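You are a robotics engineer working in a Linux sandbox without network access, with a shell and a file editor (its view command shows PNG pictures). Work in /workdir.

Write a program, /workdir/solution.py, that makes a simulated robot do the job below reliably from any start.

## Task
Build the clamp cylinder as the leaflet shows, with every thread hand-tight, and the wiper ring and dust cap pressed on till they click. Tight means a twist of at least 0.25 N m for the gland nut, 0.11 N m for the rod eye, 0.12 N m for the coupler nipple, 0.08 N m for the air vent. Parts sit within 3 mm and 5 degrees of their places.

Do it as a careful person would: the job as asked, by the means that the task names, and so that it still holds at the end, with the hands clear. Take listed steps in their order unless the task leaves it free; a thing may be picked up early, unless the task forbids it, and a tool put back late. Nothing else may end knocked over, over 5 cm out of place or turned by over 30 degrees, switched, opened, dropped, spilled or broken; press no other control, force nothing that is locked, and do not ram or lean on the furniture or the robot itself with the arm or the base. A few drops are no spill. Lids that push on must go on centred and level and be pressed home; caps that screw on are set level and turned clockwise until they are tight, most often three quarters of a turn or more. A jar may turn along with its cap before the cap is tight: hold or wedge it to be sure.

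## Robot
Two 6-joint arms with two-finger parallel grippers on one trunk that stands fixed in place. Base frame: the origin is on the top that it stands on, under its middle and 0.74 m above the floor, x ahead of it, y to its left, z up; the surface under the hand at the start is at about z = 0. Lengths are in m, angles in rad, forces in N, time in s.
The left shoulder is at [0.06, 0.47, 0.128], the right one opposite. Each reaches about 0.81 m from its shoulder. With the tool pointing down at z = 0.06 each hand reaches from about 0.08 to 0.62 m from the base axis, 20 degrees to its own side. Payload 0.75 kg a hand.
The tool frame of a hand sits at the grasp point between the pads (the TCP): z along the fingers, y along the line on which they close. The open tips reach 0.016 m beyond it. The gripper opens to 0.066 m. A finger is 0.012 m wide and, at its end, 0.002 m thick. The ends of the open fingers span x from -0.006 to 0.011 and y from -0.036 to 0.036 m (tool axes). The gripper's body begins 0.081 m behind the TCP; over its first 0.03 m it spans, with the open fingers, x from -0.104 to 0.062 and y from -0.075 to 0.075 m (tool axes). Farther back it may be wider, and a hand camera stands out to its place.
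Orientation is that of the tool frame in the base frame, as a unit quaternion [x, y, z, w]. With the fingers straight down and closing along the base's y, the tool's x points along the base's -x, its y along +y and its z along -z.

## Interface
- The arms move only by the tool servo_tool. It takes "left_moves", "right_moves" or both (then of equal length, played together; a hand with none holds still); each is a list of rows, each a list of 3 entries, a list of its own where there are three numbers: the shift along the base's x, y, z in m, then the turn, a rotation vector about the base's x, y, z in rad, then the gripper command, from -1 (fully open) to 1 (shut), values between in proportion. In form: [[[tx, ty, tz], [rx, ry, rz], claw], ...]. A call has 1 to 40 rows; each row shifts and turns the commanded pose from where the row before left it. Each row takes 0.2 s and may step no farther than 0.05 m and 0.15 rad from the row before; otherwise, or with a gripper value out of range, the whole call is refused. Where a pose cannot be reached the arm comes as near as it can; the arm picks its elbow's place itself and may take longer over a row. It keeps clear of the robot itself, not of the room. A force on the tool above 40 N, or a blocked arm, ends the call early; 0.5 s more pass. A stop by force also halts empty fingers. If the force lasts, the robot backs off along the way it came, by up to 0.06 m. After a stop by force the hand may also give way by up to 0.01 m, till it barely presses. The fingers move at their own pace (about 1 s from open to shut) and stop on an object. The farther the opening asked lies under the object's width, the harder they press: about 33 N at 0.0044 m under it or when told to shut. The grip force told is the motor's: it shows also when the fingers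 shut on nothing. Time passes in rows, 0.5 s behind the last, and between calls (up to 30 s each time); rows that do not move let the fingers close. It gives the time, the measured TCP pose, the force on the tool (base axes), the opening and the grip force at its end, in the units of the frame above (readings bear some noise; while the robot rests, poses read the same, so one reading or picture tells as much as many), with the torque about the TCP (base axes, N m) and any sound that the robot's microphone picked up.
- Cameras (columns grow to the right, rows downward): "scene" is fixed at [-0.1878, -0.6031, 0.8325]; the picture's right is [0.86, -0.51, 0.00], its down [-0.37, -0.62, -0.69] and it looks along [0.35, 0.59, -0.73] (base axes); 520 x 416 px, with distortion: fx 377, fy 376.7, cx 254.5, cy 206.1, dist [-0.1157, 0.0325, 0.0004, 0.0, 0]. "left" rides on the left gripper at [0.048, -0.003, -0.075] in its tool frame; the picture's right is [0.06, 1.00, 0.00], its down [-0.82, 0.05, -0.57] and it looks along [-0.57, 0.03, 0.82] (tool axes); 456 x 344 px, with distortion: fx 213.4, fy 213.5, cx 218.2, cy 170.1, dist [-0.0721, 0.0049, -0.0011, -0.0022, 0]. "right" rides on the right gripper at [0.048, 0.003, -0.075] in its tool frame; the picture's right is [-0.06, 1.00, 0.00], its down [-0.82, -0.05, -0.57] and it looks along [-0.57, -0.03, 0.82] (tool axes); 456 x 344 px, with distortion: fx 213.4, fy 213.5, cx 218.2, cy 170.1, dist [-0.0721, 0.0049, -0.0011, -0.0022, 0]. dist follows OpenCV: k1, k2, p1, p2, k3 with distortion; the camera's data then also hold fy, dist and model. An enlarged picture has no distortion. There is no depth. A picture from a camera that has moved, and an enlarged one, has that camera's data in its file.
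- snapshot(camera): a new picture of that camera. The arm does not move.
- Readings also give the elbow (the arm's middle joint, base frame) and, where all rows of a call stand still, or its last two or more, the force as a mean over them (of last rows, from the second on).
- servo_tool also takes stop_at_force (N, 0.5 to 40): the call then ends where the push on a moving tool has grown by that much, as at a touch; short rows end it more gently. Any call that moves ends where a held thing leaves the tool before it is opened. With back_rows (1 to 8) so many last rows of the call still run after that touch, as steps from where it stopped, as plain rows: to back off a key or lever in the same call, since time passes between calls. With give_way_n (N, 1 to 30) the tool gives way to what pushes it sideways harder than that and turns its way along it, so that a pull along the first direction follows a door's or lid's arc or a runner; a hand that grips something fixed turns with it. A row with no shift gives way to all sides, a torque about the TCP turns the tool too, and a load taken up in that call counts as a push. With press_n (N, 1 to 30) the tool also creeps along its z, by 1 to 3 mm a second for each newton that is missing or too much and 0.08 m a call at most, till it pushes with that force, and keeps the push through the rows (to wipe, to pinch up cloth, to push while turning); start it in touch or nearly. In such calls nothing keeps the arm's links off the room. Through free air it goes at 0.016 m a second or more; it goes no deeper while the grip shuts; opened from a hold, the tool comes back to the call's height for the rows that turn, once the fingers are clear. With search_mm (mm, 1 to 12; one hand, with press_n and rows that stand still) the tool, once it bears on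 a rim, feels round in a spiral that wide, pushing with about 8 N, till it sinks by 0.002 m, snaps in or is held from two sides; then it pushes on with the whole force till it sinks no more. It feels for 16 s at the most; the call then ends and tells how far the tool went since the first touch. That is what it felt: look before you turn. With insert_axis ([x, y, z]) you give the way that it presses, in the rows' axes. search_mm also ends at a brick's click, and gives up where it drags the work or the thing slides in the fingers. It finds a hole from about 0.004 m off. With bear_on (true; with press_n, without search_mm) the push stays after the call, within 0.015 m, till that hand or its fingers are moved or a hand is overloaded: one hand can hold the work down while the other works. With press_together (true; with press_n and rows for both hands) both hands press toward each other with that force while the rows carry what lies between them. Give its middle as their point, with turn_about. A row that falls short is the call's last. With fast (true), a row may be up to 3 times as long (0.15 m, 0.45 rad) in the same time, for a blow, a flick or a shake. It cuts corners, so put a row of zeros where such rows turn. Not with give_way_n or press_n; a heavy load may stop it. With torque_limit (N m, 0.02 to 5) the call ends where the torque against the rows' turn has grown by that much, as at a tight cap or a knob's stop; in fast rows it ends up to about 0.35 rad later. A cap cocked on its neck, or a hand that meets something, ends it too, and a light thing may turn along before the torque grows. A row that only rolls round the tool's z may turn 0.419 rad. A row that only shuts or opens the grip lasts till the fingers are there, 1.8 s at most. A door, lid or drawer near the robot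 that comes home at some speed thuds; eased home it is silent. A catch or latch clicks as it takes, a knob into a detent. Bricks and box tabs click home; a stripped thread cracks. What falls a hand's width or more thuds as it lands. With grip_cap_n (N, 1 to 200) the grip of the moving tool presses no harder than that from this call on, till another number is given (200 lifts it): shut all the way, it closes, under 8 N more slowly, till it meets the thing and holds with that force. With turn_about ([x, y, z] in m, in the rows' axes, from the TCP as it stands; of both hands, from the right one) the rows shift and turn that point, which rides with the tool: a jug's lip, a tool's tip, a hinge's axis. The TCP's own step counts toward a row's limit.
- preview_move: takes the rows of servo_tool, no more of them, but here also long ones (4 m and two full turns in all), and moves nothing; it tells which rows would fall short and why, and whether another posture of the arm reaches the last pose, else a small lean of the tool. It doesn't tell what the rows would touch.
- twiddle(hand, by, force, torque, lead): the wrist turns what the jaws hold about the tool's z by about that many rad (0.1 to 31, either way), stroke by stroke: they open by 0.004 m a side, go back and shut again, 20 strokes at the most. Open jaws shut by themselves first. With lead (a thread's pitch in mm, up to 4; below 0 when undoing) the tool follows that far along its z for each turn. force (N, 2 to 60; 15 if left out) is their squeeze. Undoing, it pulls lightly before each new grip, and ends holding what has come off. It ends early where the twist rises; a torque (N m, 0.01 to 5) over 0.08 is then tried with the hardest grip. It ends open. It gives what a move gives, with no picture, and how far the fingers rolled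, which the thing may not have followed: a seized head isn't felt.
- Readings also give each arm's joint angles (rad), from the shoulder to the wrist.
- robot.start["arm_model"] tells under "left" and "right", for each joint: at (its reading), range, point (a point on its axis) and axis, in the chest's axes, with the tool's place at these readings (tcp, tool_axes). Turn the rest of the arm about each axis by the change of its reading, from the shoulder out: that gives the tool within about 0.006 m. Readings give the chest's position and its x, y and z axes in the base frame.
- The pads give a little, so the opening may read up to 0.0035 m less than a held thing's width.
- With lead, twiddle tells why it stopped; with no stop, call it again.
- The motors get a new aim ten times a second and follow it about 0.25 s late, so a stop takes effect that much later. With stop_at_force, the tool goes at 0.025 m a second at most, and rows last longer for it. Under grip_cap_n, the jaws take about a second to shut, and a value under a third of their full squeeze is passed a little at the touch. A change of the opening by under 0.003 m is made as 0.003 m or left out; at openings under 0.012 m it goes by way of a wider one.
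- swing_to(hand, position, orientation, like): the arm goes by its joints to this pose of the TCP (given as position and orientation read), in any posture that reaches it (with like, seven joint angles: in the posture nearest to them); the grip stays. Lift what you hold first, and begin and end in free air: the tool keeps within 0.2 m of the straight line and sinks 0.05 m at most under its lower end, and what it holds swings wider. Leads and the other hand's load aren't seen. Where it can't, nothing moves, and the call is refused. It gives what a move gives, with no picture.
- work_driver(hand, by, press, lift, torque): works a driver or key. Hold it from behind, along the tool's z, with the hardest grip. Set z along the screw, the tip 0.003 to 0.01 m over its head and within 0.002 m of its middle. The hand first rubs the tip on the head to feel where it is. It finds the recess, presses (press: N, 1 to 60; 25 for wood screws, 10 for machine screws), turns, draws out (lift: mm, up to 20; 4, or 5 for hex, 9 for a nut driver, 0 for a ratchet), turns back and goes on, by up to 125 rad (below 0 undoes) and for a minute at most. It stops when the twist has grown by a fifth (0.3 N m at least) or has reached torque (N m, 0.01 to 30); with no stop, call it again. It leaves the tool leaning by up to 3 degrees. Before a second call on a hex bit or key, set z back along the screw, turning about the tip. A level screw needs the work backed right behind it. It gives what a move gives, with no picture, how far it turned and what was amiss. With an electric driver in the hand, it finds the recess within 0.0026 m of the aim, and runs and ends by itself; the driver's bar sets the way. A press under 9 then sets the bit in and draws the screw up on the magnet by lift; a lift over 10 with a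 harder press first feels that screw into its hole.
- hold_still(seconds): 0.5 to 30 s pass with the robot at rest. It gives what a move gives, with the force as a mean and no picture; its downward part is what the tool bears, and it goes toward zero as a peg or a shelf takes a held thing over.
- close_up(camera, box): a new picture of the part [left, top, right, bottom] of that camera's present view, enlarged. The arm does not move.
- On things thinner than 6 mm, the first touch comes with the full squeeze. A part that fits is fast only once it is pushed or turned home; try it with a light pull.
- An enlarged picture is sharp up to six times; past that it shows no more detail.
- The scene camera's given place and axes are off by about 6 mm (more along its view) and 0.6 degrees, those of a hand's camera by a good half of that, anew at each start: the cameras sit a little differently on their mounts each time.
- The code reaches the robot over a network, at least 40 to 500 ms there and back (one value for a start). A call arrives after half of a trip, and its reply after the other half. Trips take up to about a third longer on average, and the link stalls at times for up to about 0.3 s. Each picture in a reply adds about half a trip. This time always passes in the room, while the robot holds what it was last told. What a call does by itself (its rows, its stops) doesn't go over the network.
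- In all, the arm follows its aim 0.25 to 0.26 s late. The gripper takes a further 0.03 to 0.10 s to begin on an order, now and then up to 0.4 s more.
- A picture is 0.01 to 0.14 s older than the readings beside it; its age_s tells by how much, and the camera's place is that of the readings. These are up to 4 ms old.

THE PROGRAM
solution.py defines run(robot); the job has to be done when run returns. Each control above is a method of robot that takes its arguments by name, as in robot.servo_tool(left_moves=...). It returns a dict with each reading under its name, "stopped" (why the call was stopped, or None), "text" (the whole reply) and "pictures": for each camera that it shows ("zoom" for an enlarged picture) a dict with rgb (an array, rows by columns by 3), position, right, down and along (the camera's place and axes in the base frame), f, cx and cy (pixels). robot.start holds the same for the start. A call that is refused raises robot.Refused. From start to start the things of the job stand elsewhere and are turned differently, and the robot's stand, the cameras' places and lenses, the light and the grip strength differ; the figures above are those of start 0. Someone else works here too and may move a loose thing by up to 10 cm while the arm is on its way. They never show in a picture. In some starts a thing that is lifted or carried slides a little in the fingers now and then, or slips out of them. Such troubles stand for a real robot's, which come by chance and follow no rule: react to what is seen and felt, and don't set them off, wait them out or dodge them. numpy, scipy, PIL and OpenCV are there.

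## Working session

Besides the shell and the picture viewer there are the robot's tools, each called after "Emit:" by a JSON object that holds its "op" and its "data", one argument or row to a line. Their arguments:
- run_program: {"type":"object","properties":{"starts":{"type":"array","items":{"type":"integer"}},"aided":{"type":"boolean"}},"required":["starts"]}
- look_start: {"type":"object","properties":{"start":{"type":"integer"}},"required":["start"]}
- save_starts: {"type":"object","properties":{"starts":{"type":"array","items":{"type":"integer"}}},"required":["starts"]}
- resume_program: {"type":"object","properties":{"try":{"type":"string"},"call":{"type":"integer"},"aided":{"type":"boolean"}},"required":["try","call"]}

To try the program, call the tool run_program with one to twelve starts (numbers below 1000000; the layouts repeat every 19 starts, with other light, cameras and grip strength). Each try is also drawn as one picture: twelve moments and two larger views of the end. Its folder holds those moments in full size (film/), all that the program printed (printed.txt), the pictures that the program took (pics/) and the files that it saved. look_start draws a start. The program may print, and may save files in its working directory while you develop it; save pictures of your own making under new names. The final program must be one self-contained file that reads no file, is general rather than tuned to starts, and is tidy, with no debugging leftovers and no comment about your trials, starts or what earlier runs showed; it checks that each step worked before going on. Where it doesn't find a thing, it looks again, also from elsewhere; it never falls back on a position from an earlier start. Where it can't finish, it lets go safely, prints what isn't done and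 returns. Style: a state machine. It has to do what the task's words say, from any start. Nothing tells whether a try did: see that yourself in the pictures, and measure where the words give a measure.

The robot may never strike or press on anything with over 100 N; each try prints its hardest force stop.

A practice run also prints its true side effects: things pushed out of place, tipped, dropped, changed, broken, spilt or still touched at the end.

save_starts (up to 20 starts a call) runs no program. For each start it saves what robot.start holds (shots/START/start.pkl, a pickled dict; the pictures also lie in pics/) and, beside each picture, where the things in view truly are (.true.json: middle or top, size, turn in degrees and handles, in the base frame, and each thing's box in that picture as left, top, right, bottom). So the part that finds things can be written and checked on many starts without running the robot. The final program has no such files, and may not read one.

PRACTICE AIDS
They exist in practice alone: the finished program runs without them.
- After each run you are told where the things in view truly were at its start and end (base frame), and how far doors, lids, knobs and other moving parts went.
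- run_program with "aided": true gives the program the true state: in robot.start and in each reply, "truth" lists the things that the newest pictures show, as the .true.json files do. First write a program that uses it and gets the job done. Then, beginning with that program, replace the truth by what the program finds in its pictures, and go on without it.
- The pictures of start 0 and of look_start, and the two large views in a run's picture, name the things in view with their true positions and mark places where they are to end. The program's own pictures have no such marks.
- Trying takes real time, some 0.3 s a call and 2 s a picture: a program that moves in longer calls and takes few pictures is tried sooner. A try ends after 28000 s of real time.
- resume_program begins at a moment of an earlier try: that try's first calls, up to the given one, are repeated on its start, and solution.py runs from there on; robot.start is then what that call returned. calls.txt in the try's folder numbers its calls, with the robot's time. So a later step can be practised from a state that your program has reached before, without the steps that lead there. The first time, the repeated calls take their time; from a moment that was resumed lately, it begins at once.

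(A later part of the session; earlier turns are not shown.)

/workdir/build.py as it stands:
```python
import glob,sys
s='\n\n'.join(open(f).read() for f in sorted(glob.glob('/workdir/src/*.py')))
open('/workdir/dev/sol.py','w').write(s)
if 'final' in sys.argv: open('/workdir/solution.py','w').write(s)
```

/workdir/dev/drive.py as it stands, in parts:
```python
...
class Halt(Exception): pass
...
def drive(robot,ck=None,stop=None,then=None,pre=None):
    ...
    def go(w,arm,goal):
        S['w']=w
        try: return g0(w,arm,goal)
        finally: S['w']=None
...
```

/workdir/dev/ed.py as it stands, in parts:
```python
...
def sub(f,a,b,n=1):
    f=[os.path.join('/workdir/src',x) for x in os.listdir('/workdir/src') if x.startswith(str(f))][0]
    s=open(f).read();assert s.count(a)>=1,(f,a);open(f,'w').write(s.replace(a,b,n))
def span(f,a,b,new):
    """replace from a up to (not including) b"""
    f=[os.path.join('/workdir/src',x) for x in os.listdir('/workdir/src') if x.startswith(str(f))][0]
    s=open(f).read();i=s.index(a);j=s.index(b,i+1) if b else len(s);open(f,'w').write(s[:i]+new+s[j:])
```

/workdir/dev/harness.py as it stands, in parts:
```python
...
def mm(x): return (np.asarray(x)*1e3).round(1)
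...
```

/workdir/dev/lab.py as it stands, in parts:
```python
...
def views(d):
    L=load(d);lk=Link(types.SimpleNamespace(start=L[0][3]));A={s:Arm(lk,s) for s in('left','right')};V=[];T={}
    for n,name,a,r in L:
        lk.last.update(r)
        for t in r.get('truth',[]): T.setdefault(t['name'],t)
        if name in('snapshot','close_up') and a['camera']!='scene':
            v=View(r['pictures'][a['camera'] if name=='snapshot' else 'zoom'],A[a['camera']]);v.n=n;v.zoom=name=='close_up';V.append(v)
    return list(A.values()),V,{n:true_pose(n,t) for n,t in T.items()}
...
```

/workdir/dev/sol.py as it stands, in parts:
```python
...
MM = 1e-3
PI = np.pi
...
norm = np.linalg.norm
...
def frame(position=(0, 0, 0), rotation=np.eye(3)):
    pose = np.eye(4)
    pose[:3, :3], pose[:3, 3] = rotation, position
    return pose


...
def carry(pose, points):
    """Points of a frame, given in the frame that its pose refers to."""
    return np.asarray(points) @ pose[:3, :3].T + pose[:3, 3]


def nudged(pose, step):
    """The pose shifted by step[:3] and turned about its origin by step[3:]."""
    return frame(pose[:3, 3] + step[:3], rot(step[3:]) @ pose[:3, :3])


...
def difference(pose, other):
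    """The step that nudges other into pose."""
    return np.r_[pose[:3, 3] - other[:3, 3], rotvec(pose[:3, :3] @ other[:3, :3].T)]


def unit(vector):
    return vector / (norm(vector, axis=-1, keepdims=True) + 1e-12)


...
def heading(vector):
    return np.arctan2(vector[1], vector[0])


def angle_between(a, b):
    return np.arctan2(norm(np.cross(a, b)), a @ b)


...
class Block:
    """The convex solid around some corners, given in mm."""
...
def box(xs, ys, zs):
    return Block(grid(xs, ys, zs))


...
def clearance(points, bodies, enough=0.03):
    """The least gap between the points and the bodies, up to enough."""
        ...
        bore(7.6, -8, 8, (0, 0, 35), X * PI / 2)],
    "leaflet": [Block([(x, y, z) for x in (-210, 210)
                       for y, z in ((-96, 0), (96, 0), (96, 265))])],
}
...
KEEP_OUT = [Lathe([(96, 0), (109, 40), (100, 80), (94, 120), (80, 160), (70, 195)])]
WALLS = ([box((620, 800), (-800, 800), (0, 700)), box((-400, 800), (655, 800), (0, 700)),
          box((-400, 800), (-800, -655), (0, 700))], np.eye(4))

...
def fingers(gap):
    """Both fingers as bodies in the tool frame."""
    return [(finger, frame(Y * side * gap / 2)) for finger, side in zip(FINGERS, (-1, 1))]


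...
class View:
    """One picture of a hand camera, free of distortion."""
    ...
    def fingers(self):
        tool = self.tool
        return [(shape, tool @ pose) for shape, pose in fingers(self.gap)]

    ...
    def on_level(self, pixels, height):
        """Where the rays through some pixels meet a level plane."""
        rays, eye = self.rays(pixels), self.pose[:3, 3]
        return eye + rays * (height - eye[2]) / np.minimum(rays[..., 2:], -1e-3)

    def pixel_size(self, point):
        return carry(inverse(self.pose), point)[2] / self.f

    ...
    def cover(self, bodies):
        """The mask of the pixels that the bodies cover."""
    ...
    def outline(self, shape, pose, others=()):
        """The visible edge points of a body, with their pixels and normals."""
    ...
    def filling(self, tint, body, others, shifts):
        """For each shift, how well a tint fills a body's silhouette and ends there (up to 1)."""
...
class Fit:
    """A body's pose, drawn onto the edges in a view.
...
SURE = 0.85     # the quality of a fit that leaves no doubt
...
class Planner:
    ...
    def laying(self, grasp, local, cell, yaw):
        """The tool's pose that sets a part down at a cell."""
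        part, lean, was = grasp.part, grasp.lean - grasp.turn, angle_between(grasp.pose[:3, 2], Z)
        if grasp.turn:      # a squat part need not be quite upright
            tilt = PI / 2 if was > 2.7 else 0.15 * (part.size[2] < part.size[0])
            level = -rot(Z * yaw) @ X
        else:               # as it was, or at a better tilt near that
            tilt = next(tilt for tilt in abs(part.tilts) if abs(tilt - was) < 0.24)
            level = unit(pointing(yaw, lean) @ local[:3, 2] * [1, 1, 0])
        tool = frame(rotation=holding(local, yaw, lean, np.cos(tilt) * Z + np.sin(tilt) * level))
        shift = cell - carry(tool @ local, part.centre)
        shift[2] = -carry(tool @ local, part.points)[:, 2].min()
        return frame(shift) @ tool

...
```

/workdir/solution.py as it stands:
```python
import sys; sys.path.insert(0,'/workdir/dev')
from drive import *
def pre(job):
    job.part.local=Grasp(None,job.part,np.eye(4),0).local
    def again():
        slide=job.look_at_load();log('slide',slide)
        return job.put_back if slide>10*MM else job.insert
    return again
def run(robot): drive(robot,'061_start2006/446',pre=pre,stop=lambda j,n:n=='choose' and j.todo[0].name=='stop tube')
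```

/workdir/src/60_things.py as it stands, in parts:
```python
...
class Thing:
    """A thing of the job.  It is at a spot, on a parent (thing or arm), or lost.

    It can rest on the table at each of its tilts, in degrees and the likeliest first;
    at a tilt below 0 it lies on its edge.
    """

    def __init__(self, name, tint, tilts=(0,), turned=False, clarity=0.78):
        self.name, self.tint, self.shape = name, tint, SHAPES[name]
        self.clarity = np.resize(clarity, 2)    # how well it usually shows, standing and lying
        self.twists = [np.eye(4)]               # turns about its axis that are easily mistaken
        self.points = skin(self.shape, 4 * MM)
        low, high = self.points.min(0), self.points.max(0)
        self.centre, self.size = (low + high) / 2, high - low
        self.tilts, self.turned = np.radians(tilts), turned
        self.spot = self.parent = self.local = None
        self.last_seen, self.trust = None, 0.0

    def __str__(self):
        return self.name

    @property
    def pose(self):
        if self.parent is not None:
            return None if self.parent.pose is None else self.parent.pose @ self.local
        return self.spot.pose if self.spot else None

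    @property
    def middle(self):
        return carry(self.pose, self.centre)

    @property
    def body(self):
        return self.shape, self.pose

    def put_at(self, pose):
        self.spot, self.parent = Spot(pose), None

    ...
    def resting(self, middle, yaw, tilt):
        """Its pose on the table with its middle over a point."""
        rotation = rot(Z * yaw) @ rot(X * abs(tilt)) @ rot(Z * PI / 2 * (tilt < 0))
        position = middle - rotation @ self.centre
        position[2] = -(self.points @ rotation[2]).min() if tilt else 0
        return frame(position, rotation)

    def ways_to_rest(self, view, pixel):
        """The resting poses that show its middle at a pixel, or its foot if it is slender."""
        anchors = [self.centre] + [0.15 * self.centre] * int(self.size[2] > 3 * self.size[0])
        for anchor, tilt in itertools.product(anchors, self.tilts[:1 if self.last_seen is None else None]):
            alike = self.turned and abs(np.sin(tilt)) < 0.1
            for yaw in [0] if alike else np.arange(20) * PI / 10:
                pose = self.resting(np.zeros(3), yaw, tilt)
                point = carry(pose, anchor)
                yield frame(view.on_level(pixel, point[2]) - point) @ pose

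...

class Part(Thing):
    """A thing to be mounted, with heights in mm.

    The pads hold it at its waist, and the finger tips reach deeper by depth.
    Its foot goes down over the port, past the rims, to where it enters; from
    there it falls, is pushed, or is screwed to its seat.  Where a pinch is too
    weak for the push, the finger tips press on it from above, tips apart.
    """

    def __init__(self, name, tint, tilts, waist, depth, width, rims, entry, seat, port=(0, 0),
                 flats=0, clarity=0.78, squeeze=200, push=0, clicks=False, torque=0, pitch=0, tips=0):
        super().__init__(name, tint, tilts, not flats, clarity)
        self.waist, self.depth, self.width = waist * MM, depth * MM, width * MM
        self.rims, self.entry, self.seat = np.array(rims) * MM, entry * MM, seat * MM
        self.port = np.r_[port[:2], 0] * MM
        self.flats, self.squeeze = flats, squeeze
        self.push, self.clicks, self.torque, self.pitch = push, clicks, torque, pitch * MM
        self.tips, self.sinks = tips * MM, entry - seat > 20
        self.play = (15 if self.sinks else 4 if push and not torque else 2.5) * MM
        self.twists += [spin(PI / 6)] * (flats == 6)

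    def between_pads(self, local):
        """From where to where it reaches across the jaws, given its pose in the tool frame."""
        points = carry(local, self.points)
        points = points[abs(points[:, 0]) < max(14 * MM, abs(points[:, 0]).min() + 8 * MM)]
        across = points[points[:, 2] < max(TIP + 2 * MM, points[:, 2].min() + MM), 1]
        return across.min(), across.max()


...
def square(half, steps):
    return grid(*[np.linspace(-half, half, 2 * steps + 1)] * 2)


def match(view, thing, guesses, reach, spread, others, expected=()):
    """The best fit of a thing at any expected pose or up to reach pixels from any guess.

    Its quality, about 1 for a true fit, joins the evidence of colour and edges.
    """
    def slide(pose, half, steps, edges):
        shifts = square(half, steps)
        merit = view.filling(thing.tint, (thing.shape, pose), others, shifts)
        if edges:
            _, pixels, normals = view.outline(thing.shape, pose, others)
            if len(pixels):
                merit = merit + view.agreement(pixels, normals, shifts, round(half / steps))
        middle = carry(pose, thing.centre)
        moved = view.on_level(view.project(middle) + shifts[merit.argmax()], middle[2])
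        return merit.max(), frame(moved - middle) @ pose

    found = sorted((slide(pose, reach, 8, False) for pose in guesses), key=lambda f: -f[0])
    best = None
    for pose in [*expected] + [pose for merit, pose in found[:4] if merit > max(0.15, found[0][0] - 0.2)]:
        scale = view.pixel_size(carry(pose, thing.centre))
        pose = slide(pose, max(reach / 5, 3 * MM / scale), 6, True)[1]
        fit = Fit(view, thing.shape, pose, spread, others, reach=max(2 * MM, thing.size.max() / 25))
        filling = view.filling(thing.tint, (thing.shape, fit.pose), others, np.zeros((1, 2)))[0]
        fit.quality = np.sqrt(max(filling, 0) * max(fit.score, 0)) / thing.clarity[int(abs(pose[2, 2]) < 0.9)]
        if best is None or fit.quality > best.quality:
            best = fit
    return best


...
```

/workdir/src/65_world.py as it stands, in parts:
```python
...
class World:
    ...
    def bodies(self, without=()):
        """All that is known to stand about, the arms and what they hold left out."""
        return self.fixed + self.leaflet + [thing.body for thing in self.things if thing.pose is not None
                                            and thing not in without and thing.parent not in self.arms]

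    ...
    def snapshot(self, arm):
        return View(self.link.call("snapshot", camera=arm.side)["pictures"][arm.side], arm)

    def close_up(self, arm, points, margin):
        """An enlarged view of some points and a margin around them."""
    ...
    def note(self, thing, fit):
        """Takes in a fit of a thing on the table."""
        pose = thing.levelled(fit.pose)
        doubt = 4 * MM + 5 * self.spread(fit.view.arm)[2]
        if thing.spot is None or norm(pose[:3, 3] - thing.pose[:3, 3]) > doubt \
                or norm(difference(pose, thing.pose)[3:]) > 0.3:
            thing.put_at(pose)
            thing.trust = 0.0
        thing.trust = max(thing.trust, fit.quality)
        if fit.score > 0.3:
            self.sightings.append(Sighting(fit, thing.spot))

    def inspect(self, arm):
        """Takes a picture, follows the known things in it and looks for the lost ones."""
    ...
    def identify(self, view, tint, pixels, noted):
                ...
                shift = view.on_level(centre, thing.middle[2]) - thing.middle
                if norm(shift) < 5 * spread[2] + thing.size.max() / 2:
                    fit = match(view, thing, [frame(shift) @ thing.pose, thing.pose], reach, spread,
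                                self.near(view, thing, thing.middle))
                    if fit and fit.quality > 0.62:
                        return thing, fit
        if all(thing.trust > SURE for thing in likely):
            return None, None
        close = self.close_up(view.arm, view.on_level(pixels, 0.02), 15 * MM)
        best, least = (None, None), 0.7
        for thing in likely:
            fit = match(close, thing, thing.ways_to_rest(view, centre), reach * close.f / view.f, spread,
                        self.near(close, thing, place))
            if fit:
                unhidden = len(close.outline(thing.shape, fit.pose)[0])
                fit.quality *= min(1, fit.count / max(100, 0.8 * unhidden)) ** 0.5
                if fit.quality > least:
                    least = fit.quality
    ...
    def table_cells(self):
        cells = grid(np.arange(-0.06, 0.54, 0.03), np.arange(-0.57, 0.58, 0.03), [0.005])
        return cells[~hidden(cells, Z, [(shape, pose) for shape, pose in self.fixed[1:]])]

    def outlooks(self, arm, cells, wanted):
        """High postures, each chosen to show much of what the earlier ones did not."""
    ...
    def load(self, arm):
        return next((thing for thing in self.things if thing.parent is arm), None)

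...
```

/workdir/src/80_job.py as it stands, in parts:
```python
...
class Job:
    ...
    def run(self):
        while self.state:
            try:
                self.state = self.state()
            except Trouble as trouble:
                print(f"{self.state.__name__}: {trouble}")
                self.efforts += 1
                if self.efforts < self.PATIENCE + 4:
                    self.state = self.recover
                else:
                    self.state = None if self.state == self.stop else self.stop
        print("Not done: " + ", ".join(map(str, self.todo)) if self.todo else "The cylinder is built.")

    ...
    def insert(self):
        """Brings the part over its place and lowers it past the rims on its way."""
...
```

View /workdir/shots/2006/pics/000_scene.png

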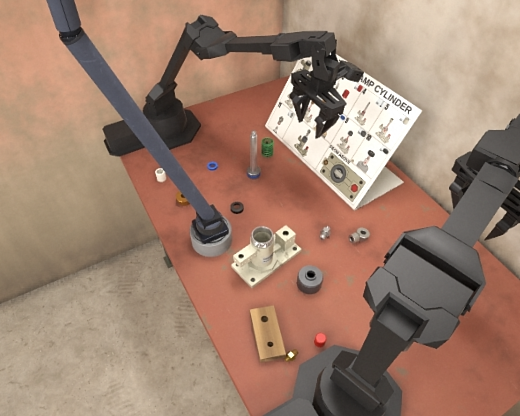

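```bash
cd /workdir; cat src/20_solids.py | sed -n 95,155p; cat src/55_calib.py; cat dev/ed.py dev/wrapper.py dev/wrapper_fumble.py
```

```text
def prism(sides, across, zs):
    """A regular prism with a pair of flats facing along y."""
    angles = PI / 2 + (np.arange(sides) + 0.5) * 2 * PI / sides
    radius = across / 2 / np.cos(PI / sides)
    return Block([(radius * np.cos(a), radius * np.sin(a), z) for a in angles for z in zs])


def bore(radius, low, high, at=(0, 0, 0), turn=(0, 0, 0)):
    return Lathe([(radius, low), (radius, high)], at, turn, cut=True)


def within(shape, points):
    """Which points lie inside a shape, which is a list of solids."""
    inside = np.zeros(points.shape[:-1], bool)
    for solid in sorted(shape, key=lambda solid: solid.cut):
        near = ((points - solid.centre) ** 2).sum(-1) < (solid.radius + MM) ** 2
        if near.any():
            gap = solid.gap(points[near])
            if solid.cut:
                inside[near] &= gap > 0.1 * MM
            else:
                inside[near] |= gap < -0.1 * MM
    return inside


SIGHT_STEPS = np.cumsum(np.linspace(0.4, 5, 90)) * MM


def hidden(points, eye, bodies):
    """Which points the bodies, pairs of shape and pose, hide from the eye."""
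    rays, lengths = unit(eye - points), norm(eye - points, axis=1)
    blocked = np.zeros(len(points), bool)
    for shape, pose in bodies:
        centres = carry(pose, [solid.centre for solid in shape])[:, None] - points
        radii = np.array([solid.radius for solid in shape])[:, None]
        ahead = np.clip((centres * rays).sum(-1), 0, lengths)
        near = norm(centres - ahead[..., None] * rays, axis=-1) < radii
        which = np.flatnonzero(near.any(0) & ~blocked)
        if len(which):
            first = np.where(near, np.maximum(ahead - radii, 0), np.inf).min(0)[which]
            steps = np.minimum(first[:, None] + SIGHT_STEPS, lengths[which, None])
            probes = points[which, None] + rays[which, None] * steps[..., None]
            blocked[which] = within(shape, carry(inverse(pose), probes)).any(1)
    return blocked


def clearance(points, bodies, enough=0.03):
    """The least gap between the points and the bodies, up to enough."""
    least, low, high = enough, points.min(0), points.max(0)
    for shape, pose in bodies:
        centres = carry(pose, [solid.centre for solid in shape])
        for solid, off in zip(shape, norm(np.maximum(np.maximum(low - centres, centres - high), 0), axis=1)):
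            if not solid.cut and off < solid.radius + least:
                least = min(least, solid.gap(carry(inverse(pose), points)).min())
    return least


def gaps(points, bodies):
    """The gap between each point and the nearest of the bodies."""
    return np.min([solid.gap(carry(inverse(pose), points))
                   for shape, pose in bodies for solid in shape if not solid.cut], axis=0)
# ---------------------------------------------------------------- calibration

class Spot:
    """Where a thing stands or lies on the table, for as long as it stays there."""

    def __init__(self, pose):
        self.pose = pose


class Sighting:
    """A fit of a thing at a spot, boiled down to a weighted measure of its pose."""

    def __init__(self, fit, spot):
        view = fit.view
        self.arm, self.q, self.camera = view.arm, view.q, view.pose
        self.spot, self.pose = spot, fit.pose
        ray = fit.pose[:3, 3] - self.camera[:3, 3]
        sway = np.vstack([np.cross(np.eye(3), ray).T, np.eye(3)]) * 0.002
        doubt = sway @ sway.T + np.diag([0.3 * MM] * 3 + [0.01] * 3) ** 2
        doubt[:3, :3] += np.outer(ray, ray) * (0.004 + 0.02 / np.sqrt(fit.count)) ** 2
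        soften = np.linalg.inv(np.eye(6) + fit.hessian @ doubt)
        values, vectors = np.linalg.eigh(soften @ fit.hessian)
        keep = values > 4
        self.root = vectors.T[keep] * np.sqrt(values[keep, None])
        self.bias = vectors.T[keep] @ soften @ fit.gradient / np.sqrt(values[keep])

    def linearised(self):
        """Its weighted miss, and how that changes with joints, mount and spot."""
        tool, points, axes = self.arm.chain(self.q + self.arm.offsets)
        camera, place = tool @ self.arm.mount, self.spot.pose[:3, 3]
        points = np.vstack([points, np.tile(camera[:3, 3], (3, 1))])
        axes = np.vstack([axes, tool[:3, :3].T])
        turning = -np.c_[np.cross(axes, place - points), axes].T
        shifting = -np.vstack([tool[:3, :3], np.zeros((3, 3))])
        change = np.c_[turning[:, :6], shifting, turning[:, 6:], np.eye(6)[:, [0, 1, 5]]]
        then = self.camera @ inverse(camera)
        miss = self.root @ difference(then @ self.spot.pose, self.pose) + self.bias
        return miss, self.root @ np.kron(np.eye(2), then[:3, :3]) @ change


def calibrate(arms, sightings, rounds=3):
    """Adjusts joint offsets, camera mounts and spots to all the sightings."""
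    spots = list(dict.fromkeys(sighting.spot for sighting in sightings))
    prior = np.repeat([0.03, 3 * MM, 0.005], [6, 3, 3]) ** -2.0
    first = 12 * len(arms)
    for _ in range(rounds if sightings else 0):
        state = np.concatenate([np.r_[arm.offsets, difference(arm.mount, arm.given_mount)]
                                for arm in arms] + [np.zeros(3 * len(spots))])
        hessian = np.diag(np.r_[np.tile(prior, len(arms)), np.tile([1, 1, 10], len(spots))])
        gradient = hessian @ state
        rows = [sighting.linearised() for sighting in sightings]
        usual = max(8, 3 * np.median([miss @ miss for miss, _ in rows]))
        for sighting, (miss, change) in zip(sightings, rows):
            which = np.r_[12 * arms.index(sighting.arm) + np.arange(12),
                          first + 3 * spots.index(sighting.spot) + np.arange(3)]
            weight = 1 / (1 + miss @ miss / usual)
            hessian[np.ix_(which, which)] += weight * change.T @ change
            gradient[which] += weight * change.T @ miss
        step = np.linalg.solve(hessian, -gradient)
        for arm, part in zip(arms, step[:first].reshape(-1, 12)):
            arm.offsets, arm.mount = arm.offsets + part[:6], nudged(arm.mount, part[6:])
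        for spot, (x, y, yaw) in zip(spots, step[first:].reshape(-1, 3)):
            spot.pose = nudged(spot.pose, np.array([x, y, 0, 0, 0, yaw]))
import os
def sub(f,a,b,n=1):
    f=[os.path.join('/workdir/src',x) for x in os.listdir('/workdir/src') if x.startswith(str(f))][0]
    s=open(f).read();assert s.count(a)>=1,(f,a);open(f,'w').write(s.replace(a,b,n))
def span(f,a,b,new):
    """replace from a up to (not including) b"""
    f=[os.path.join('/workdir/src',x) for x in os.listdir('/workdir/src') if x.startswith(str(f))][0]
    s=open(f).read();i=s.index(a);j=s.index(b,i+1) if b else len(s);open(f,'w').write(s[:i]+new+s[j:])
import sys; sys.path.insert(0,'/workdir/dev')
from drive import *
def run(robot): drive(robot)
import sys; sys.path.insert(0,'/workdir/dev')
from drive import *
def run(robot): fumble(robot);drive(robot)
```

```bash
cd /workdir/dev; cat > t54.py <<'E'
import sys,pickle,glob,json;sys.path.insert(0,'/workdir/dev')
from drive import *
L={e[0]:e for e in load('/workdir/runs/061_start2006')}
n,job,nm=pickle.load(open(glob.glob('/workdir/runs/061_start2006/ck_0476*')[0],'rb'))
w=job.world;ims=[]
for k in range(477,550):
    r=L[k][3];w.link.last.update(r)
    if k in (524,532,537,544,529,541):
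        side=L[k][2]['camera'];a=w.arms[side=='right'];v=View(r['pictures'][side],a)
        im=v.rgb[:,:,::-1].copy()
        for B,c in((w.leaflet,(0,255,0)),(v.fingers(),(255,255,0))):
            cs,_=cv2.findContours(v.cover(B),cv2.RETR_LIST,cv2.CHAIN_APPROX_SIMPLE);cv2.drawContours(im,cs,-1,c,1)
        ims.append(im)
cv2.imwrite('/tmp/a.png',np.vstack([np.hstack(ims[i:i+3]) for i in range(0,len(ims),3)]))
E
python3 t54.py; sed -n 1,95p ../src/20_solids.py
```

```text
# ---------------------------------------------------------------- solids

def along_line(a, b, spacing):
    """Evenly spread points on a line, and its direction at each."""
    count = int(round(norm(b - a) / spacing))
    share = (np.arange(count)[:, None] + 0.5) / max(count, 1)
    return a + share * (b - a), np.tile(unit(b - a), (count, 1))


class Lathe:
    """A turned solid, or a bore if cut; the profile lists (radius, height) in mm."""

    def __init__(self, profile, at=(0, 0, 0), turn=(0, 0, 0), cut=False):
        self.profile = np.array(profile, float) * MM
        self.pose = frame(np.array(at) * MM, rot(turn))
        self.local = inverse(self.pose)
        self.cut = cut
        low, high = self.profile[0, 1], self.profile[-1, 1]
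        self.centre = carry(self.pose, Z * (low + high) / 2)
        self.radius = np.hypot(self.profile[:, 0].max(), (high - low) / 2)
        self.points = self.skin(4 * MM)

    def gap(self, points):
        """Roughly the distance to the surface, negative inside."""
        x, y, z = np.moveaxis(carry(self.local, points), -1, 0)
        radii, heights = self.profile.T
        beyond = np.maximum(heights[0] - z, z - heights[-1])
        return np.maximum(np.hypot(x, y) - np.interp(z, heights, radii), beyond)

    def edges(self, eye, spacing):
        """Points and directions of its rims, and of its outline from the eye."""
        found = []
        slopes = np.arctan2(*np.diff(self.profile, axis=0).T)
        for radius, height in self.profile[np.r_[True, abs(np.diff(slopes)) > 0.4, True]]:
            count = max(12, int(2 * PI * radius / spacing))
            a = np.arange(count) * 2 * PI / count
            ring = np.c_[np.cos(a), np.sin(a), 0 * a]
            found.append((radius * ring + Z * height, np.cross(Z, ring)))
        eye = carry(self.local, eye)
        for (r0, z0), (r1, z1) in zip(self.profile, self.profile[1:]):
            if self.cut or z1 - z0 < spacing:
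                continue
            level = r0 + (r1 - r0) / (z1 - z0) * (eye[2] - z0)
            if abs(level) >= norm(eye[:2]):
                continue
            for a in heading(eye) + np.arccos(level / norm(eye[:2])) * np.array([-1, 1]):
                out = np.array([np.cos(a), np.sin(a), 0])
                found.append(along_line(r0 * out + Z * z0, r1 * out + Z * z1, spacing))
        points, directions = map(np.vstack, zip(*found))
        return carry(self.pose, points), directions @ self.pose[:3, :3].T

    def skin(self, spacing):
        """Points all over its surface."""
        radii, heights = self.profile.T
        levels = np.r_[heights, np.arange(heights[0], heights[-1], 2 * spacing)[1:]]
        radii = np.r_[radii, np.interp(levels[len(radii):], heights, radii)]
        count = 4 * int(np.clip(PI * radii.max() / spacing / 2, 3, 6))
        angles = np.arange(count) * 2 * PI / count
        rings = [np.c_[r * np.cos(angles), r * np.sin(angles), np.full(count, z)]
                 for r, z in zip(radii, levels)]
        return carry(self.pose, np.vstack(rings))


class Block:
    """The convex solid around some corners, given in mm."""

    cut = False

    def __init__(self, corners):
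        self.corners = np.array(corners, float) * MM
        hull = ConvexHull(self.corners)
        self.planes = np.unique(hull.equations.round(6), axis=0)
        self.lines = [
            self.corners[np.intersect1d(hull.simplices[i], hull.simplices[j])]
            for i, around in enumerate(hull.neighbors) for j in around
            if i < j and hull.equations[i, :3] @ hull.equations[j, :3] < 0.98]
        self.centre = self.corners.mean(0)
        self.radius = norm(self.corners - self.centre, axis=1).max()
        self.points = self.skin(4 * MM)

    def gap(self, points):
        return (points @ self.planes[:, :3].T + self.planes[:, 3]).max(-1)

    def edges(self, eye, spacing):
        return tuple(map(np.vstack, zip(*(along_line(a, b, spacing) for a, b in self.lines))))

    def skin(self, spacing):
        return np.vstack([self.corners, self.edges(None, spacing)[0]])


def box(xs, ys, zs):
    return Block(grid(xs, ys, zs))


def prism(sides, across, zs):
```

View /tmp/a.png

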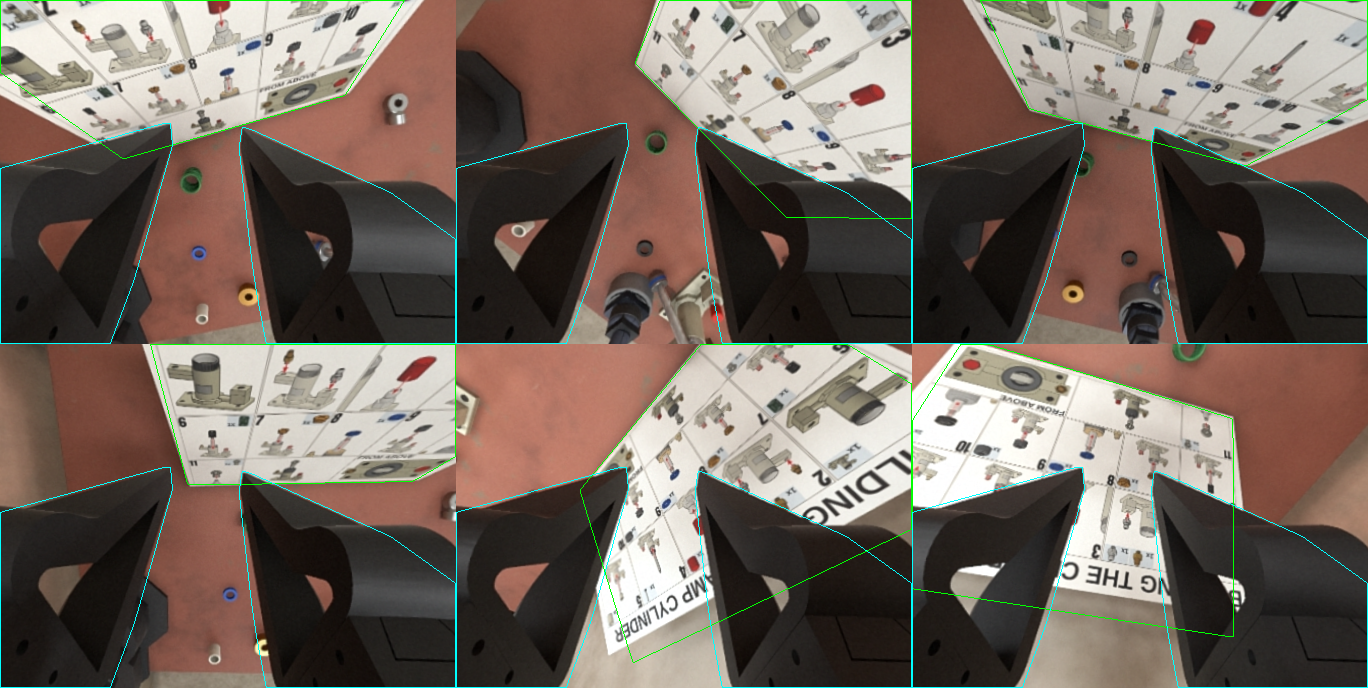

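```bash
cd /workdir/dev; python3 - <<'E'
from ed import *
sub(30,'''    "leaflet": [Block([(x, y, z) for x in (-210, 210)
                       for y, z in ((-96, 0), (96, 0), (96, 265))])],''','''    "leaflet": [Block([(side * x, y, z) for side in (-1, 1)
                       for x, y, z in ((212, -96, 0), (212, 96, 0), (222, 96, 267), (222, 80, 267))])],''')
sub(30,'''box((620, 800), (-800, 800), (0, 700)), box((-400, 800), (655, 800), (0, 700)),
          box((-400, 800), (-800, -655), (0, 700))''','''box((600, 800), (-800, 800), (0, 700)), box((-400, 800), (645, 800), (0, 700)),
          box((-400, 800), (-800, -645), (0, 700))''')
E
cd ..; python3 build.py; cd dev; sed -i 's/^w=job.world;ims=\[\]/w=job.world;ims=[];w.leaflet=[(SHAPES["leaflet"],w.leaflet[0][1])]/' t54.py; python3 t54.py
```

```text
(no output)
```

View /tmp/a.png

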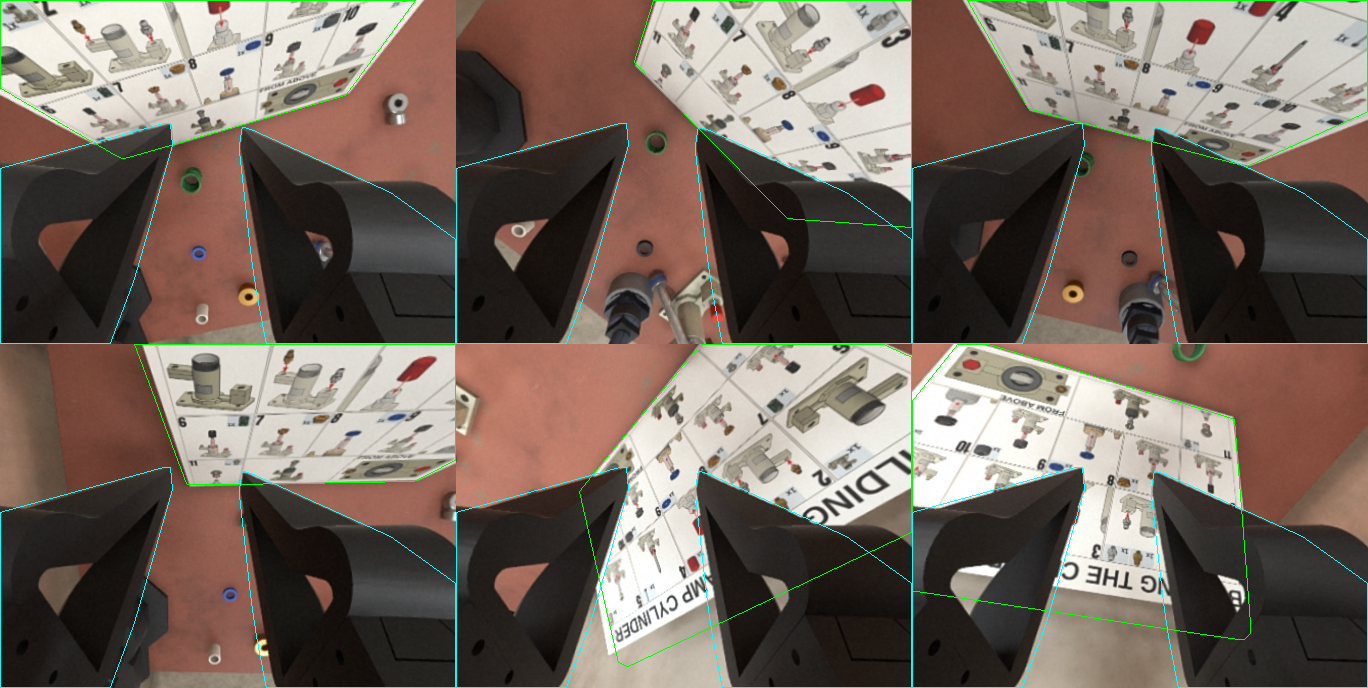

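```bash
cd /workdir/dev; cp -r ../src /workdir/dev/src_before_C; python3 - <<'E'
from ed import *
sub(30,"(222, 96, 267), (222, 80, 267)","(224, 96, 267), (224, 90, 267)")
sub(80,'''                self.efforts += 1
                if self.efforts < self.PATIENCE + 4:''','''                self.efforts += 5 if "force" in str(trouble) else 1
                if self.efforts < self.PATIENCE + 6:''')
sub(60,'''    at a tilt below 0 it lies on its edge.
''','''    at a tilt below 0 it lies on its edge.  A slender thing can also lean on something.
''')
sub(60,'''        self.tilts, self.turned = np.radians(tilts), turned
''','''        self.tilts, self.turned, self.slender = np.radians(tilts), turned, self.size[2] > 3 * self.size[0]
''')
span(60,"    def ways_to_rest","class Part",'''    def leans(self, pose):
        return self.slender and 0.13 < angle_between(pose[:3, 2], Z) < 1.57

    def ways_to_rest(self, view, pixel):
        """The resting poses that show its middle at a pixel, or a point nearer its foot if it is slender."""
        shares, tilts = [1] + [0.15] * self.slender, self.tilts[:None if self.astray else 1]
        if self.slender and self.astray:
            shares, tilts = shares + [0.55], np.r_[tilts, np.radians([18, 32, 46, 62, 80])]
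        for share, tilt in itertools.product(shares, tilts):
            alike = self.turned and abs(np.sin(tilt)) < 0.1
            for yaw in [0] if alike else np.arange(20) * PI / 10:
                pose = self.resting(np.zeros(3), yaw, tilt)
                point = carry(pose, share * self.centre)
                yield frame(view.on_level(pixel, point[2]) - point) @ pose

    def levelled(self, pose):
        """The resting pose nearest to a measured one."""
        tilt = angle_between(pose[:3, 2], Z)
        tilt = tilt if self.leans(pose) else self.tilts[np.argmin(abs(abs(self.tilts) - tilt))]
        yaw = heading(pose[:3, 2]) + PI / 2 if abs(np.sin(tilt)) > 0.1 else heading(pose[:3, 0])
        return self.resting(carry(pose, self.centre), yaw, tilt)


''')
sub(60,'''    def put_at(self, pose):''','''    @property
    def astray(self):
        """Whether it has ever been lost, and so may rest in any way."""
        return self.last_seen is not None

    def put_at(self, pose):''')
sub(60,"turned, self.size[2] > 3 * self.size[0]","turned, bool(self.size[2] > 3 * self.size[0])")
sub(70,'''            tilt = next(tilt for tilt in abs(part.tilts) if abs(tilt - was) < 0.24)
''','''            tilt = min(abs(part.tilts), key=lambda tilt: max(abs(tilt - was), 0.24))
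''')
E
cd ..; python3 build.py
cat > solution.py <<'E'
import sys; sys.path.insert(0,'/workdir/dev')
from drive import *
def pre(job):
    def gather():
        w=job.world;rod=w.parts[3];cells=w.table_cells();last=rod.last_seen;out=[]
        nearby=np.exp(-(norm((cells-last)[:,:2],axis=1)/0.15)**2)
        for arm in w.arms[::-1]:
            for q in itertools.islice(w.outlooks(arm,cells,nearby),4):
                w.go(arm,q);v=w.snapshot(arm);c=w.close_up(arm,np.array([[.06,-.06,.02],[.07,-.08,.02]]),.1)
                out.append((v,c))
        r=w.link.robot;w.link.robot=None;pickle.dump((w,out),open('views.pkl','wb'));w.link.robot=r
    return gather
def run(robot): drive(robot,'061_start2006/476',pre=pre)
E
```

```text
(no output)
```

Emit:
{"op": "resume_program", "data": {
  "try": "061_start2006",
  "call": 476
}}

```text
start 2006: the program ran to its end; ended at 856 s after 26 calls; force stops 0; side effects: none; picture: runs/064_start2006/film.png
truly, at the start (base frame, m): cylinder body middle [0.086, -0.115, 0.056], turned 11.0 degrees; piston rod middle [0.201, 0.15, 0.08], turned 157.0 degrees; stop tube middle [-0.034, 0.263, 0.015], turned -55.0 degrees; return spring middle [0.279, 0.207, 0.027], turned -59.0 degrees; guide bush middle [-0.007, 0.153, 0.011], turned 108.0 degrees; rod seal middle [0.113, 0.236, 0.004], turned 63.0 degrees; coupler nipple middle [0.251, -0.124, 0.011], turned -59.0 degrees; air vent middle [0.014, -0.344, 0.009], turned 100.0 degrees; dust cap middle [0.083, -0.346, 0.011], turned 6.0 degrees; gland nut middle [0.142, -0.218, 0.02], turned 11.0 degrees; wiper ring middle [0.101, 0.06, 0.006], turned -119.0 degrees; rod eye middle [0.322, -0.173, 0.011], turned 91.0 degrees; leaflet middle [0.449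, 0.12, 0.133], turned -86.0 degrees
truly, at the end (base frame, m): cylinder body middle [0.082, -0.111, 0.056], turned 7.0 degrees; piston rod middle [0.075, -0.053, 0.075], turned 171.0 degrees; stop tube middle [-0.034, 0.263, 0.015], turned -55.0 degrees; return spring middle [0.279, 0.207, 0.027], turned -59.0 degrees; guide bush middle [-0.007, 0.153, 0.011], turned 108.0 degrees; rod seal middle [0.113, 0.236, 0.004], turned 63.0 degrees; coupler nipple middle [0.144, -0.103, 0.063], turned 179.0 degrees; air vent middle [0.011, -0.12, 0.095], turned -53.0 degrees; dust cap middle [0.144, -0.103, 0.078], turned 27.0 degrees; gland nut middle [0.142, -0.218, 0.02], turned 11.0 degrees; wiper ring middle [0.101, 0.06, 0.006], turned -119.0 degrees; rod eye middle [0.322, -0.173, 0.011], turned 91.0 degrees; leaflet middle [0.449, 0.12, 0.133], turned -86.0 degrees
Not done: piston rod, stop tube, return spring, guide bush, rod seal, gland nut, wiper ring, rod eye
```

```bash
cd /workdir/dev; python3 - <<'E'
from ed import *
span(60,"    found = sorted((slide(pose","        filling = view.filling(thing.tint, (thing.shape, fit.pose)",'''    def ranked(poses, *how):
        return sorted((slide(pose, *how) for pose in poses), key=lambda found: -found[0])

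    found, best = ranked(guesses, reach, 8, thing.slender and thing.astray), None
    for pose in [*expected] + [pose for merit, pose in found[:4] if merit > max(0.15, found[0][0] - 0.2)]:
        near = max(reach / 5, 3 * MM / view.pixel_size(carry(pose, thing.centre)))
        pose = slide(pose, near, 6, True)[1]
        for sway in (0.14, 0.1, 0.05, 0.03) * int(thing.leans(pose)):
            poses = [thing.levelled(nudged(pose, np.r_[0, 0, 0, turn, 0])) for turn in square(sway, 1)]
            pose = ranked(poses, near, 6, True)[0][1]
        loose = np.maximum(spread, np.array([0, 0, 3 * MM, 0.1, 0.1, 0]) * thing.leans(pose))
        fit = Fit(view, thing.shape, pose, loose, others, reach=max(2 * MM, thing.size.max() / 25))
''')
E
cd ..; python3 build.py; cd dev; cat > t55.py <<'E'
import sys,pickle,time;sys.path.insert(0,'/workdir/dev')
from drive import *
w,out=pickle.load(open('/workdir/runs/064_start2006/views.pkl','rb'))
rod=w.parts[3];ims=[]
m0=sol.match
for v,c in out:
    rod.spot=None;rod.trust=0;res=[]
    w.snapshot=lambda arm:v
    def cu(arm,pts,margin):
        cu.ok=norm(pts.mean(0)[:2]-[.06,-.06])<.09;return c
    w.close_up=cu
    def m(view,thing,*a):
        if view is c and not cu.ok: return None
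        t=time.time();f=m0(view,thing,*a)
        if view is c and f: print('  ',thing,f'q{f.quality:.2f} e{f.score:.2f} n{f.count}',mm(carry(f.pose,thing.centre)),f'tilt {np.degrees(angle_between(f.pose[:3,2],Z)):.0f} head {np.degrees(heading(f.pose[:3,2])):.0f} t{time.time()-t:.1f}')
        if thing is rod and f and view is c: res.append(f)
        return f
    sol.match=m;sol.calibrate=lambda *a:None
    w.inspect(v.arm);print(v.arm.side,'trust',round(rod.trust,2))
    im=c.rgb[:,:,::-1].copy()
    for f in res:
        for u in c.outline(rod.shape,f.pose)[1]: cv2.circle(im,tuple(u.astype(int)),1,(0,255,0),-1)
    ims.append(im)
cv2.imwrite('/tmp/a.png',cv2.resize(np.vstack([np.hstack(ims[i:i+4]) for i in (0,4)]),None,fx=.8,fy=.8))
E
python3 t55.py
```

```text
right trust 0
   piston rod q0.83 e0.45 n165 [ 90.2 -35.   80.4] tilt 20 head -39 t6.4
   stop tube q0.46 e0.25 n68 [ 77.  -16.2  15. ] tilt 0 head 68 t0.0
   wiper ring q0.54 e0.34 n88 [ 72.8 -15.9   6.1] tilt 0 head 21 t0.0
   rod eye q0.62 e0.32 n117 [ 67.6 -13.6  10.9] tilt 97 head -39 t0.3
right trust 0.83
   piston rod q1.06 e0.68 n158 [ 79.5 -55.3  74.3] tilt 35 head -84 t7.0
   stop tube q0.45 e0.26 n60 [ 82.7 -14.   15. ] tilt 0 head -3 t0.0
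   gland nut q0.26 e0.10 n144 [ 64.1 -13.1  19.6] tilt 0 head -166 t0.1
right trust 1.06
   piston rod q0.76 e0.28 n130 [ 75.5 -74.9  61.5] tilt 54 head -89 t6.3
   stop tube q0.44 e0.26 n54 [79.9 -9.4 15.1] tilt 0 head 138 t0.0
   wiper ring q0.43 e0.21 n75 [75.7 -4.2  6.1] tilt 0 head 81 t0.0
   rod eye q0.61 e0.24 n112 [ 75.5 -15.4  10.9] tilt 97 head 89 t0.3
right trust 0.76
   piston rod q0.93 e0.62 n177 [ 78.5 -58.5  76.4] tilt 38 head -86 t6.8
   stop tube q0.33 e0.24 n69 [ 74.8 -27.6  14.9] tilt 0 head 115 t0.0
left trust 0.93
left trust 0
   piston rod q0.86 e0.48 n175 [ 82.2 -49.5  77. ] tilt 26 head -69 t7.2
   rod eye q0.60 e0.29 n102 [ 63.8 -20.5  11. ] tilt 97 head -2 t0.3
left trust 0.86
   piston rod q0.82 e0.39 n142 [ 75.2 -71.3  66.2] tilt 50 head -89 t6.9
   stop tube q0.29 e0.14 n59 [ 70.3 -16.   15. ] tilt 0 head 127 t0.0
   gland nut q0.31 e0.19 n133 [ 67.9 -18.2  19.5] tilt 0 head 60 t0.1
left trust 0.82
```

View /tmp/a.png

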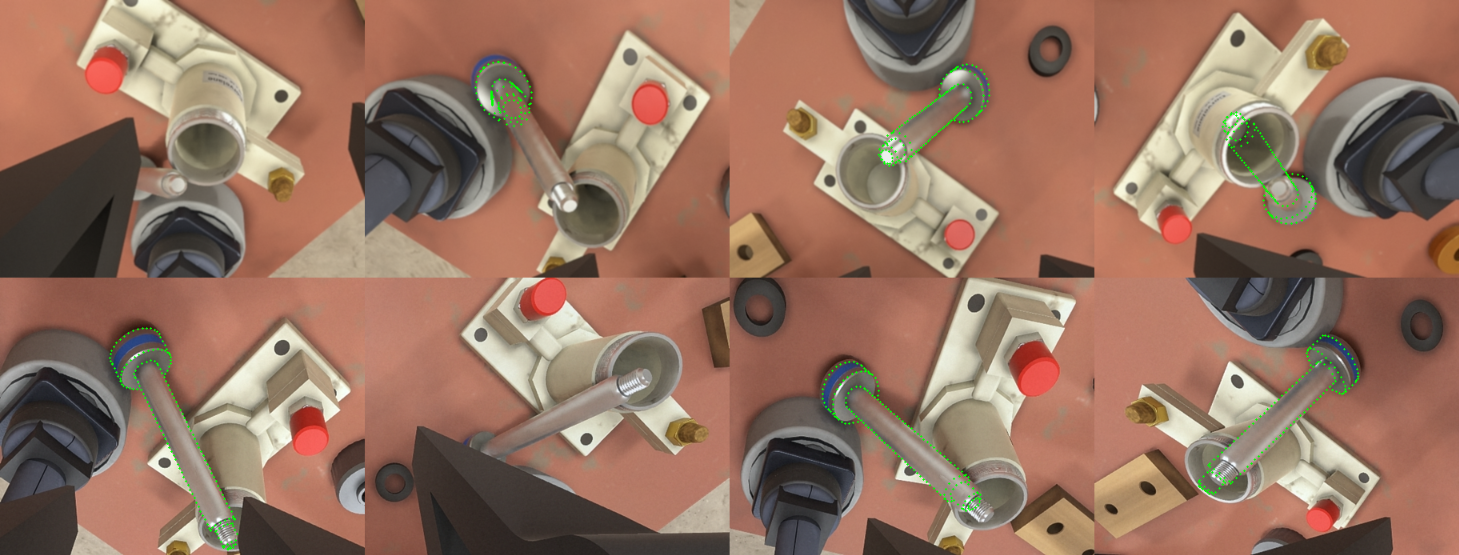

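```bash
cd /workdir/dev; python3 - <<'E'
from ed import *
span(60,"    def ranked(poses","        if best is None or fit.quality",'''    def propped(pose, half):
        """Swings a leaning thing about the line of sight and toward it, until it meets edges and a prop."""
        ray = unit(pose[:3, 3] - view.pose[:3, 3])
        for toward, sway in ((0, 0.25), (1, 0.6), (0, 0.12), (1, 0.12)):
            axis = unit(np.cross(ray, pose[:3, 2])) if toward else ray
            swung = [slide(thing.levelled(nudged(pose, np.r_[0, 0, 0, axis * angle])), half, 6, True)
                     for angle in np.linspace(-sway, sway, 13)]
            pose = max(swung, key=lambda f: f[0] - 12 * thing.off_prop(f[1], others))[1]
        return pose

    found = sorted((slide(pose, reach, 8, thing.slender and thing.astray) for pose in guesses),
                   key=lambda f: -f[0])
    best = None
    for pose in [*expected] + [pose for merit, pose in found[:4] if merit > max(0.15, found[0][0] - 0.2)]:
        half = max(reach / 5, 3 * MM / view.pixel_size(carry(pose, thing.centre)))
        pose = propped(pose, half) if thing.leans(pose) else slide(pose, half, 6, True)[1]
        loose = np.maximum(spread, np.array([0, 0, 3 * MM, 0.04, 0.04, 0]) * thing.leans(pose))
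        fit = Fit(view, thing.shape, pose, loose, others, reach=max(2 * MM, thing.size.max() / 25))
        filling = view.filling(thing.tint, (thing.shape, fit.pose), others, np.zeros((1, 2)))[0]
        fit.quality = np.sqrt(max(filling, 0) * max(fit.score, 0)) / thing.clarity[int(abs(pose[2, 2]) < 0.9)]
        fit.quality -= 10 * max(0, thing.off_prop(fit.pose, others) - 3 * MM)
''')
sub(60,'''    def ways_to_rest(''','''    def off_prop(self, pose, others):
        """If it leans, how far its upper half is from just touching the nearest of some bodies."""
        upper = self.points[self.points[:, 2] > self.centre[2]]
        return abs(clearance(carry(pose, upper), others)) if self.leans(pose) else 0.0

    def ways_to_rest(''')
sub(65,'''        close = self.close_up(view.arm, view.on_level(pixels, 0.02), 15 * MM)
''','''        wide = any(thing.slender and thing.astray and thing.trust <= SURE for thing in likely)
        close = self.close_up(view.arm, view.on_level(pixels, 0.02), (100 if wide else 15) * MM)
''')
sub(65,'''                or norm(difference(pose, thing.pose)[3:]) > 0.3:''','''                or norm(difference(pose, thing.pose)[3:]) > 0.3 or thing.leans(pose) or thing.leans(thing.pose):''')
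sub(65,'''        if fit.score > 0.3:
            self.sightings''','''        if fit.score > 0.3 and not thing.leans(pose):
            self.sightings''')
E
cd ..; python3 build.py; cd dev; python3 t55.py | grep -v "tube\|wiper\|eye\|nut"
```

```text
right trust 0
   piston rod q0.68 e0.37 n124 [ 50.9 -80.5  42.5] tilt 72 head -112 t7.1
right trust 0
   piston rod q1.07 e0.68 n158 [ 79.4 -55.3  74.1] tilt 35 head -84 t7.8
right trust 1.07
   piston rod q1.15 e0.63 n149 [ 79.1 -55.3  76.1] tilt 35 head -84 t6.6
right trust 1.15
   piston rod q0.97 e0.68 n179 [ 79.1 -56.   75.7] tilt 35 head -83 t7.2
left trust 0.97
left trust 0
   piston rod q0.99 e0.66 n174 [ 79.2 -55.7  76. ] tilt 35 head -83 t8.2
left trust 0.99
   piston rod q0.91 e0.53 n151 [ 78.9 -56.1  75.2] tilt 35 head -83 t7.9
left trust 0.91
```

View /tmp/a.png

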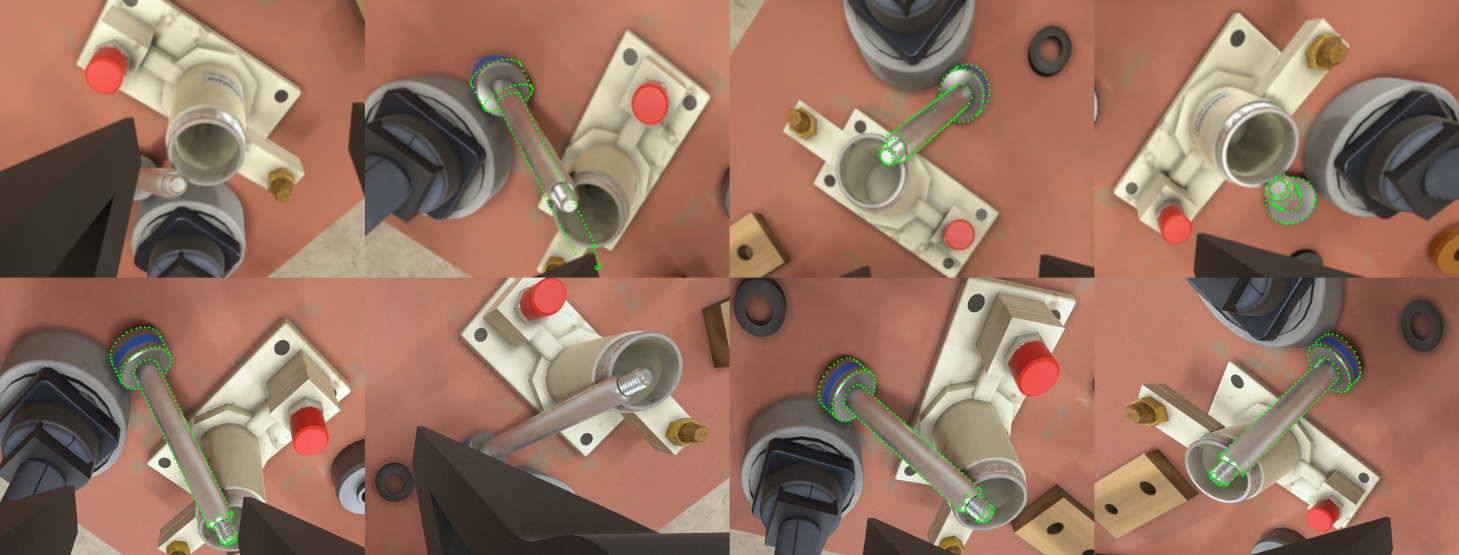

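```bash
cd /workdir; cat > solution.py <<'E'
import sys; sys.path.insert(0,'/workdir/dev')
from drive import *
def run(robot): drive(robot,'061_start2006/476',stop=lambda j,n:n=='choose' and j.todo[0].name=='stop tube')
E
```

```text
(no output)
```

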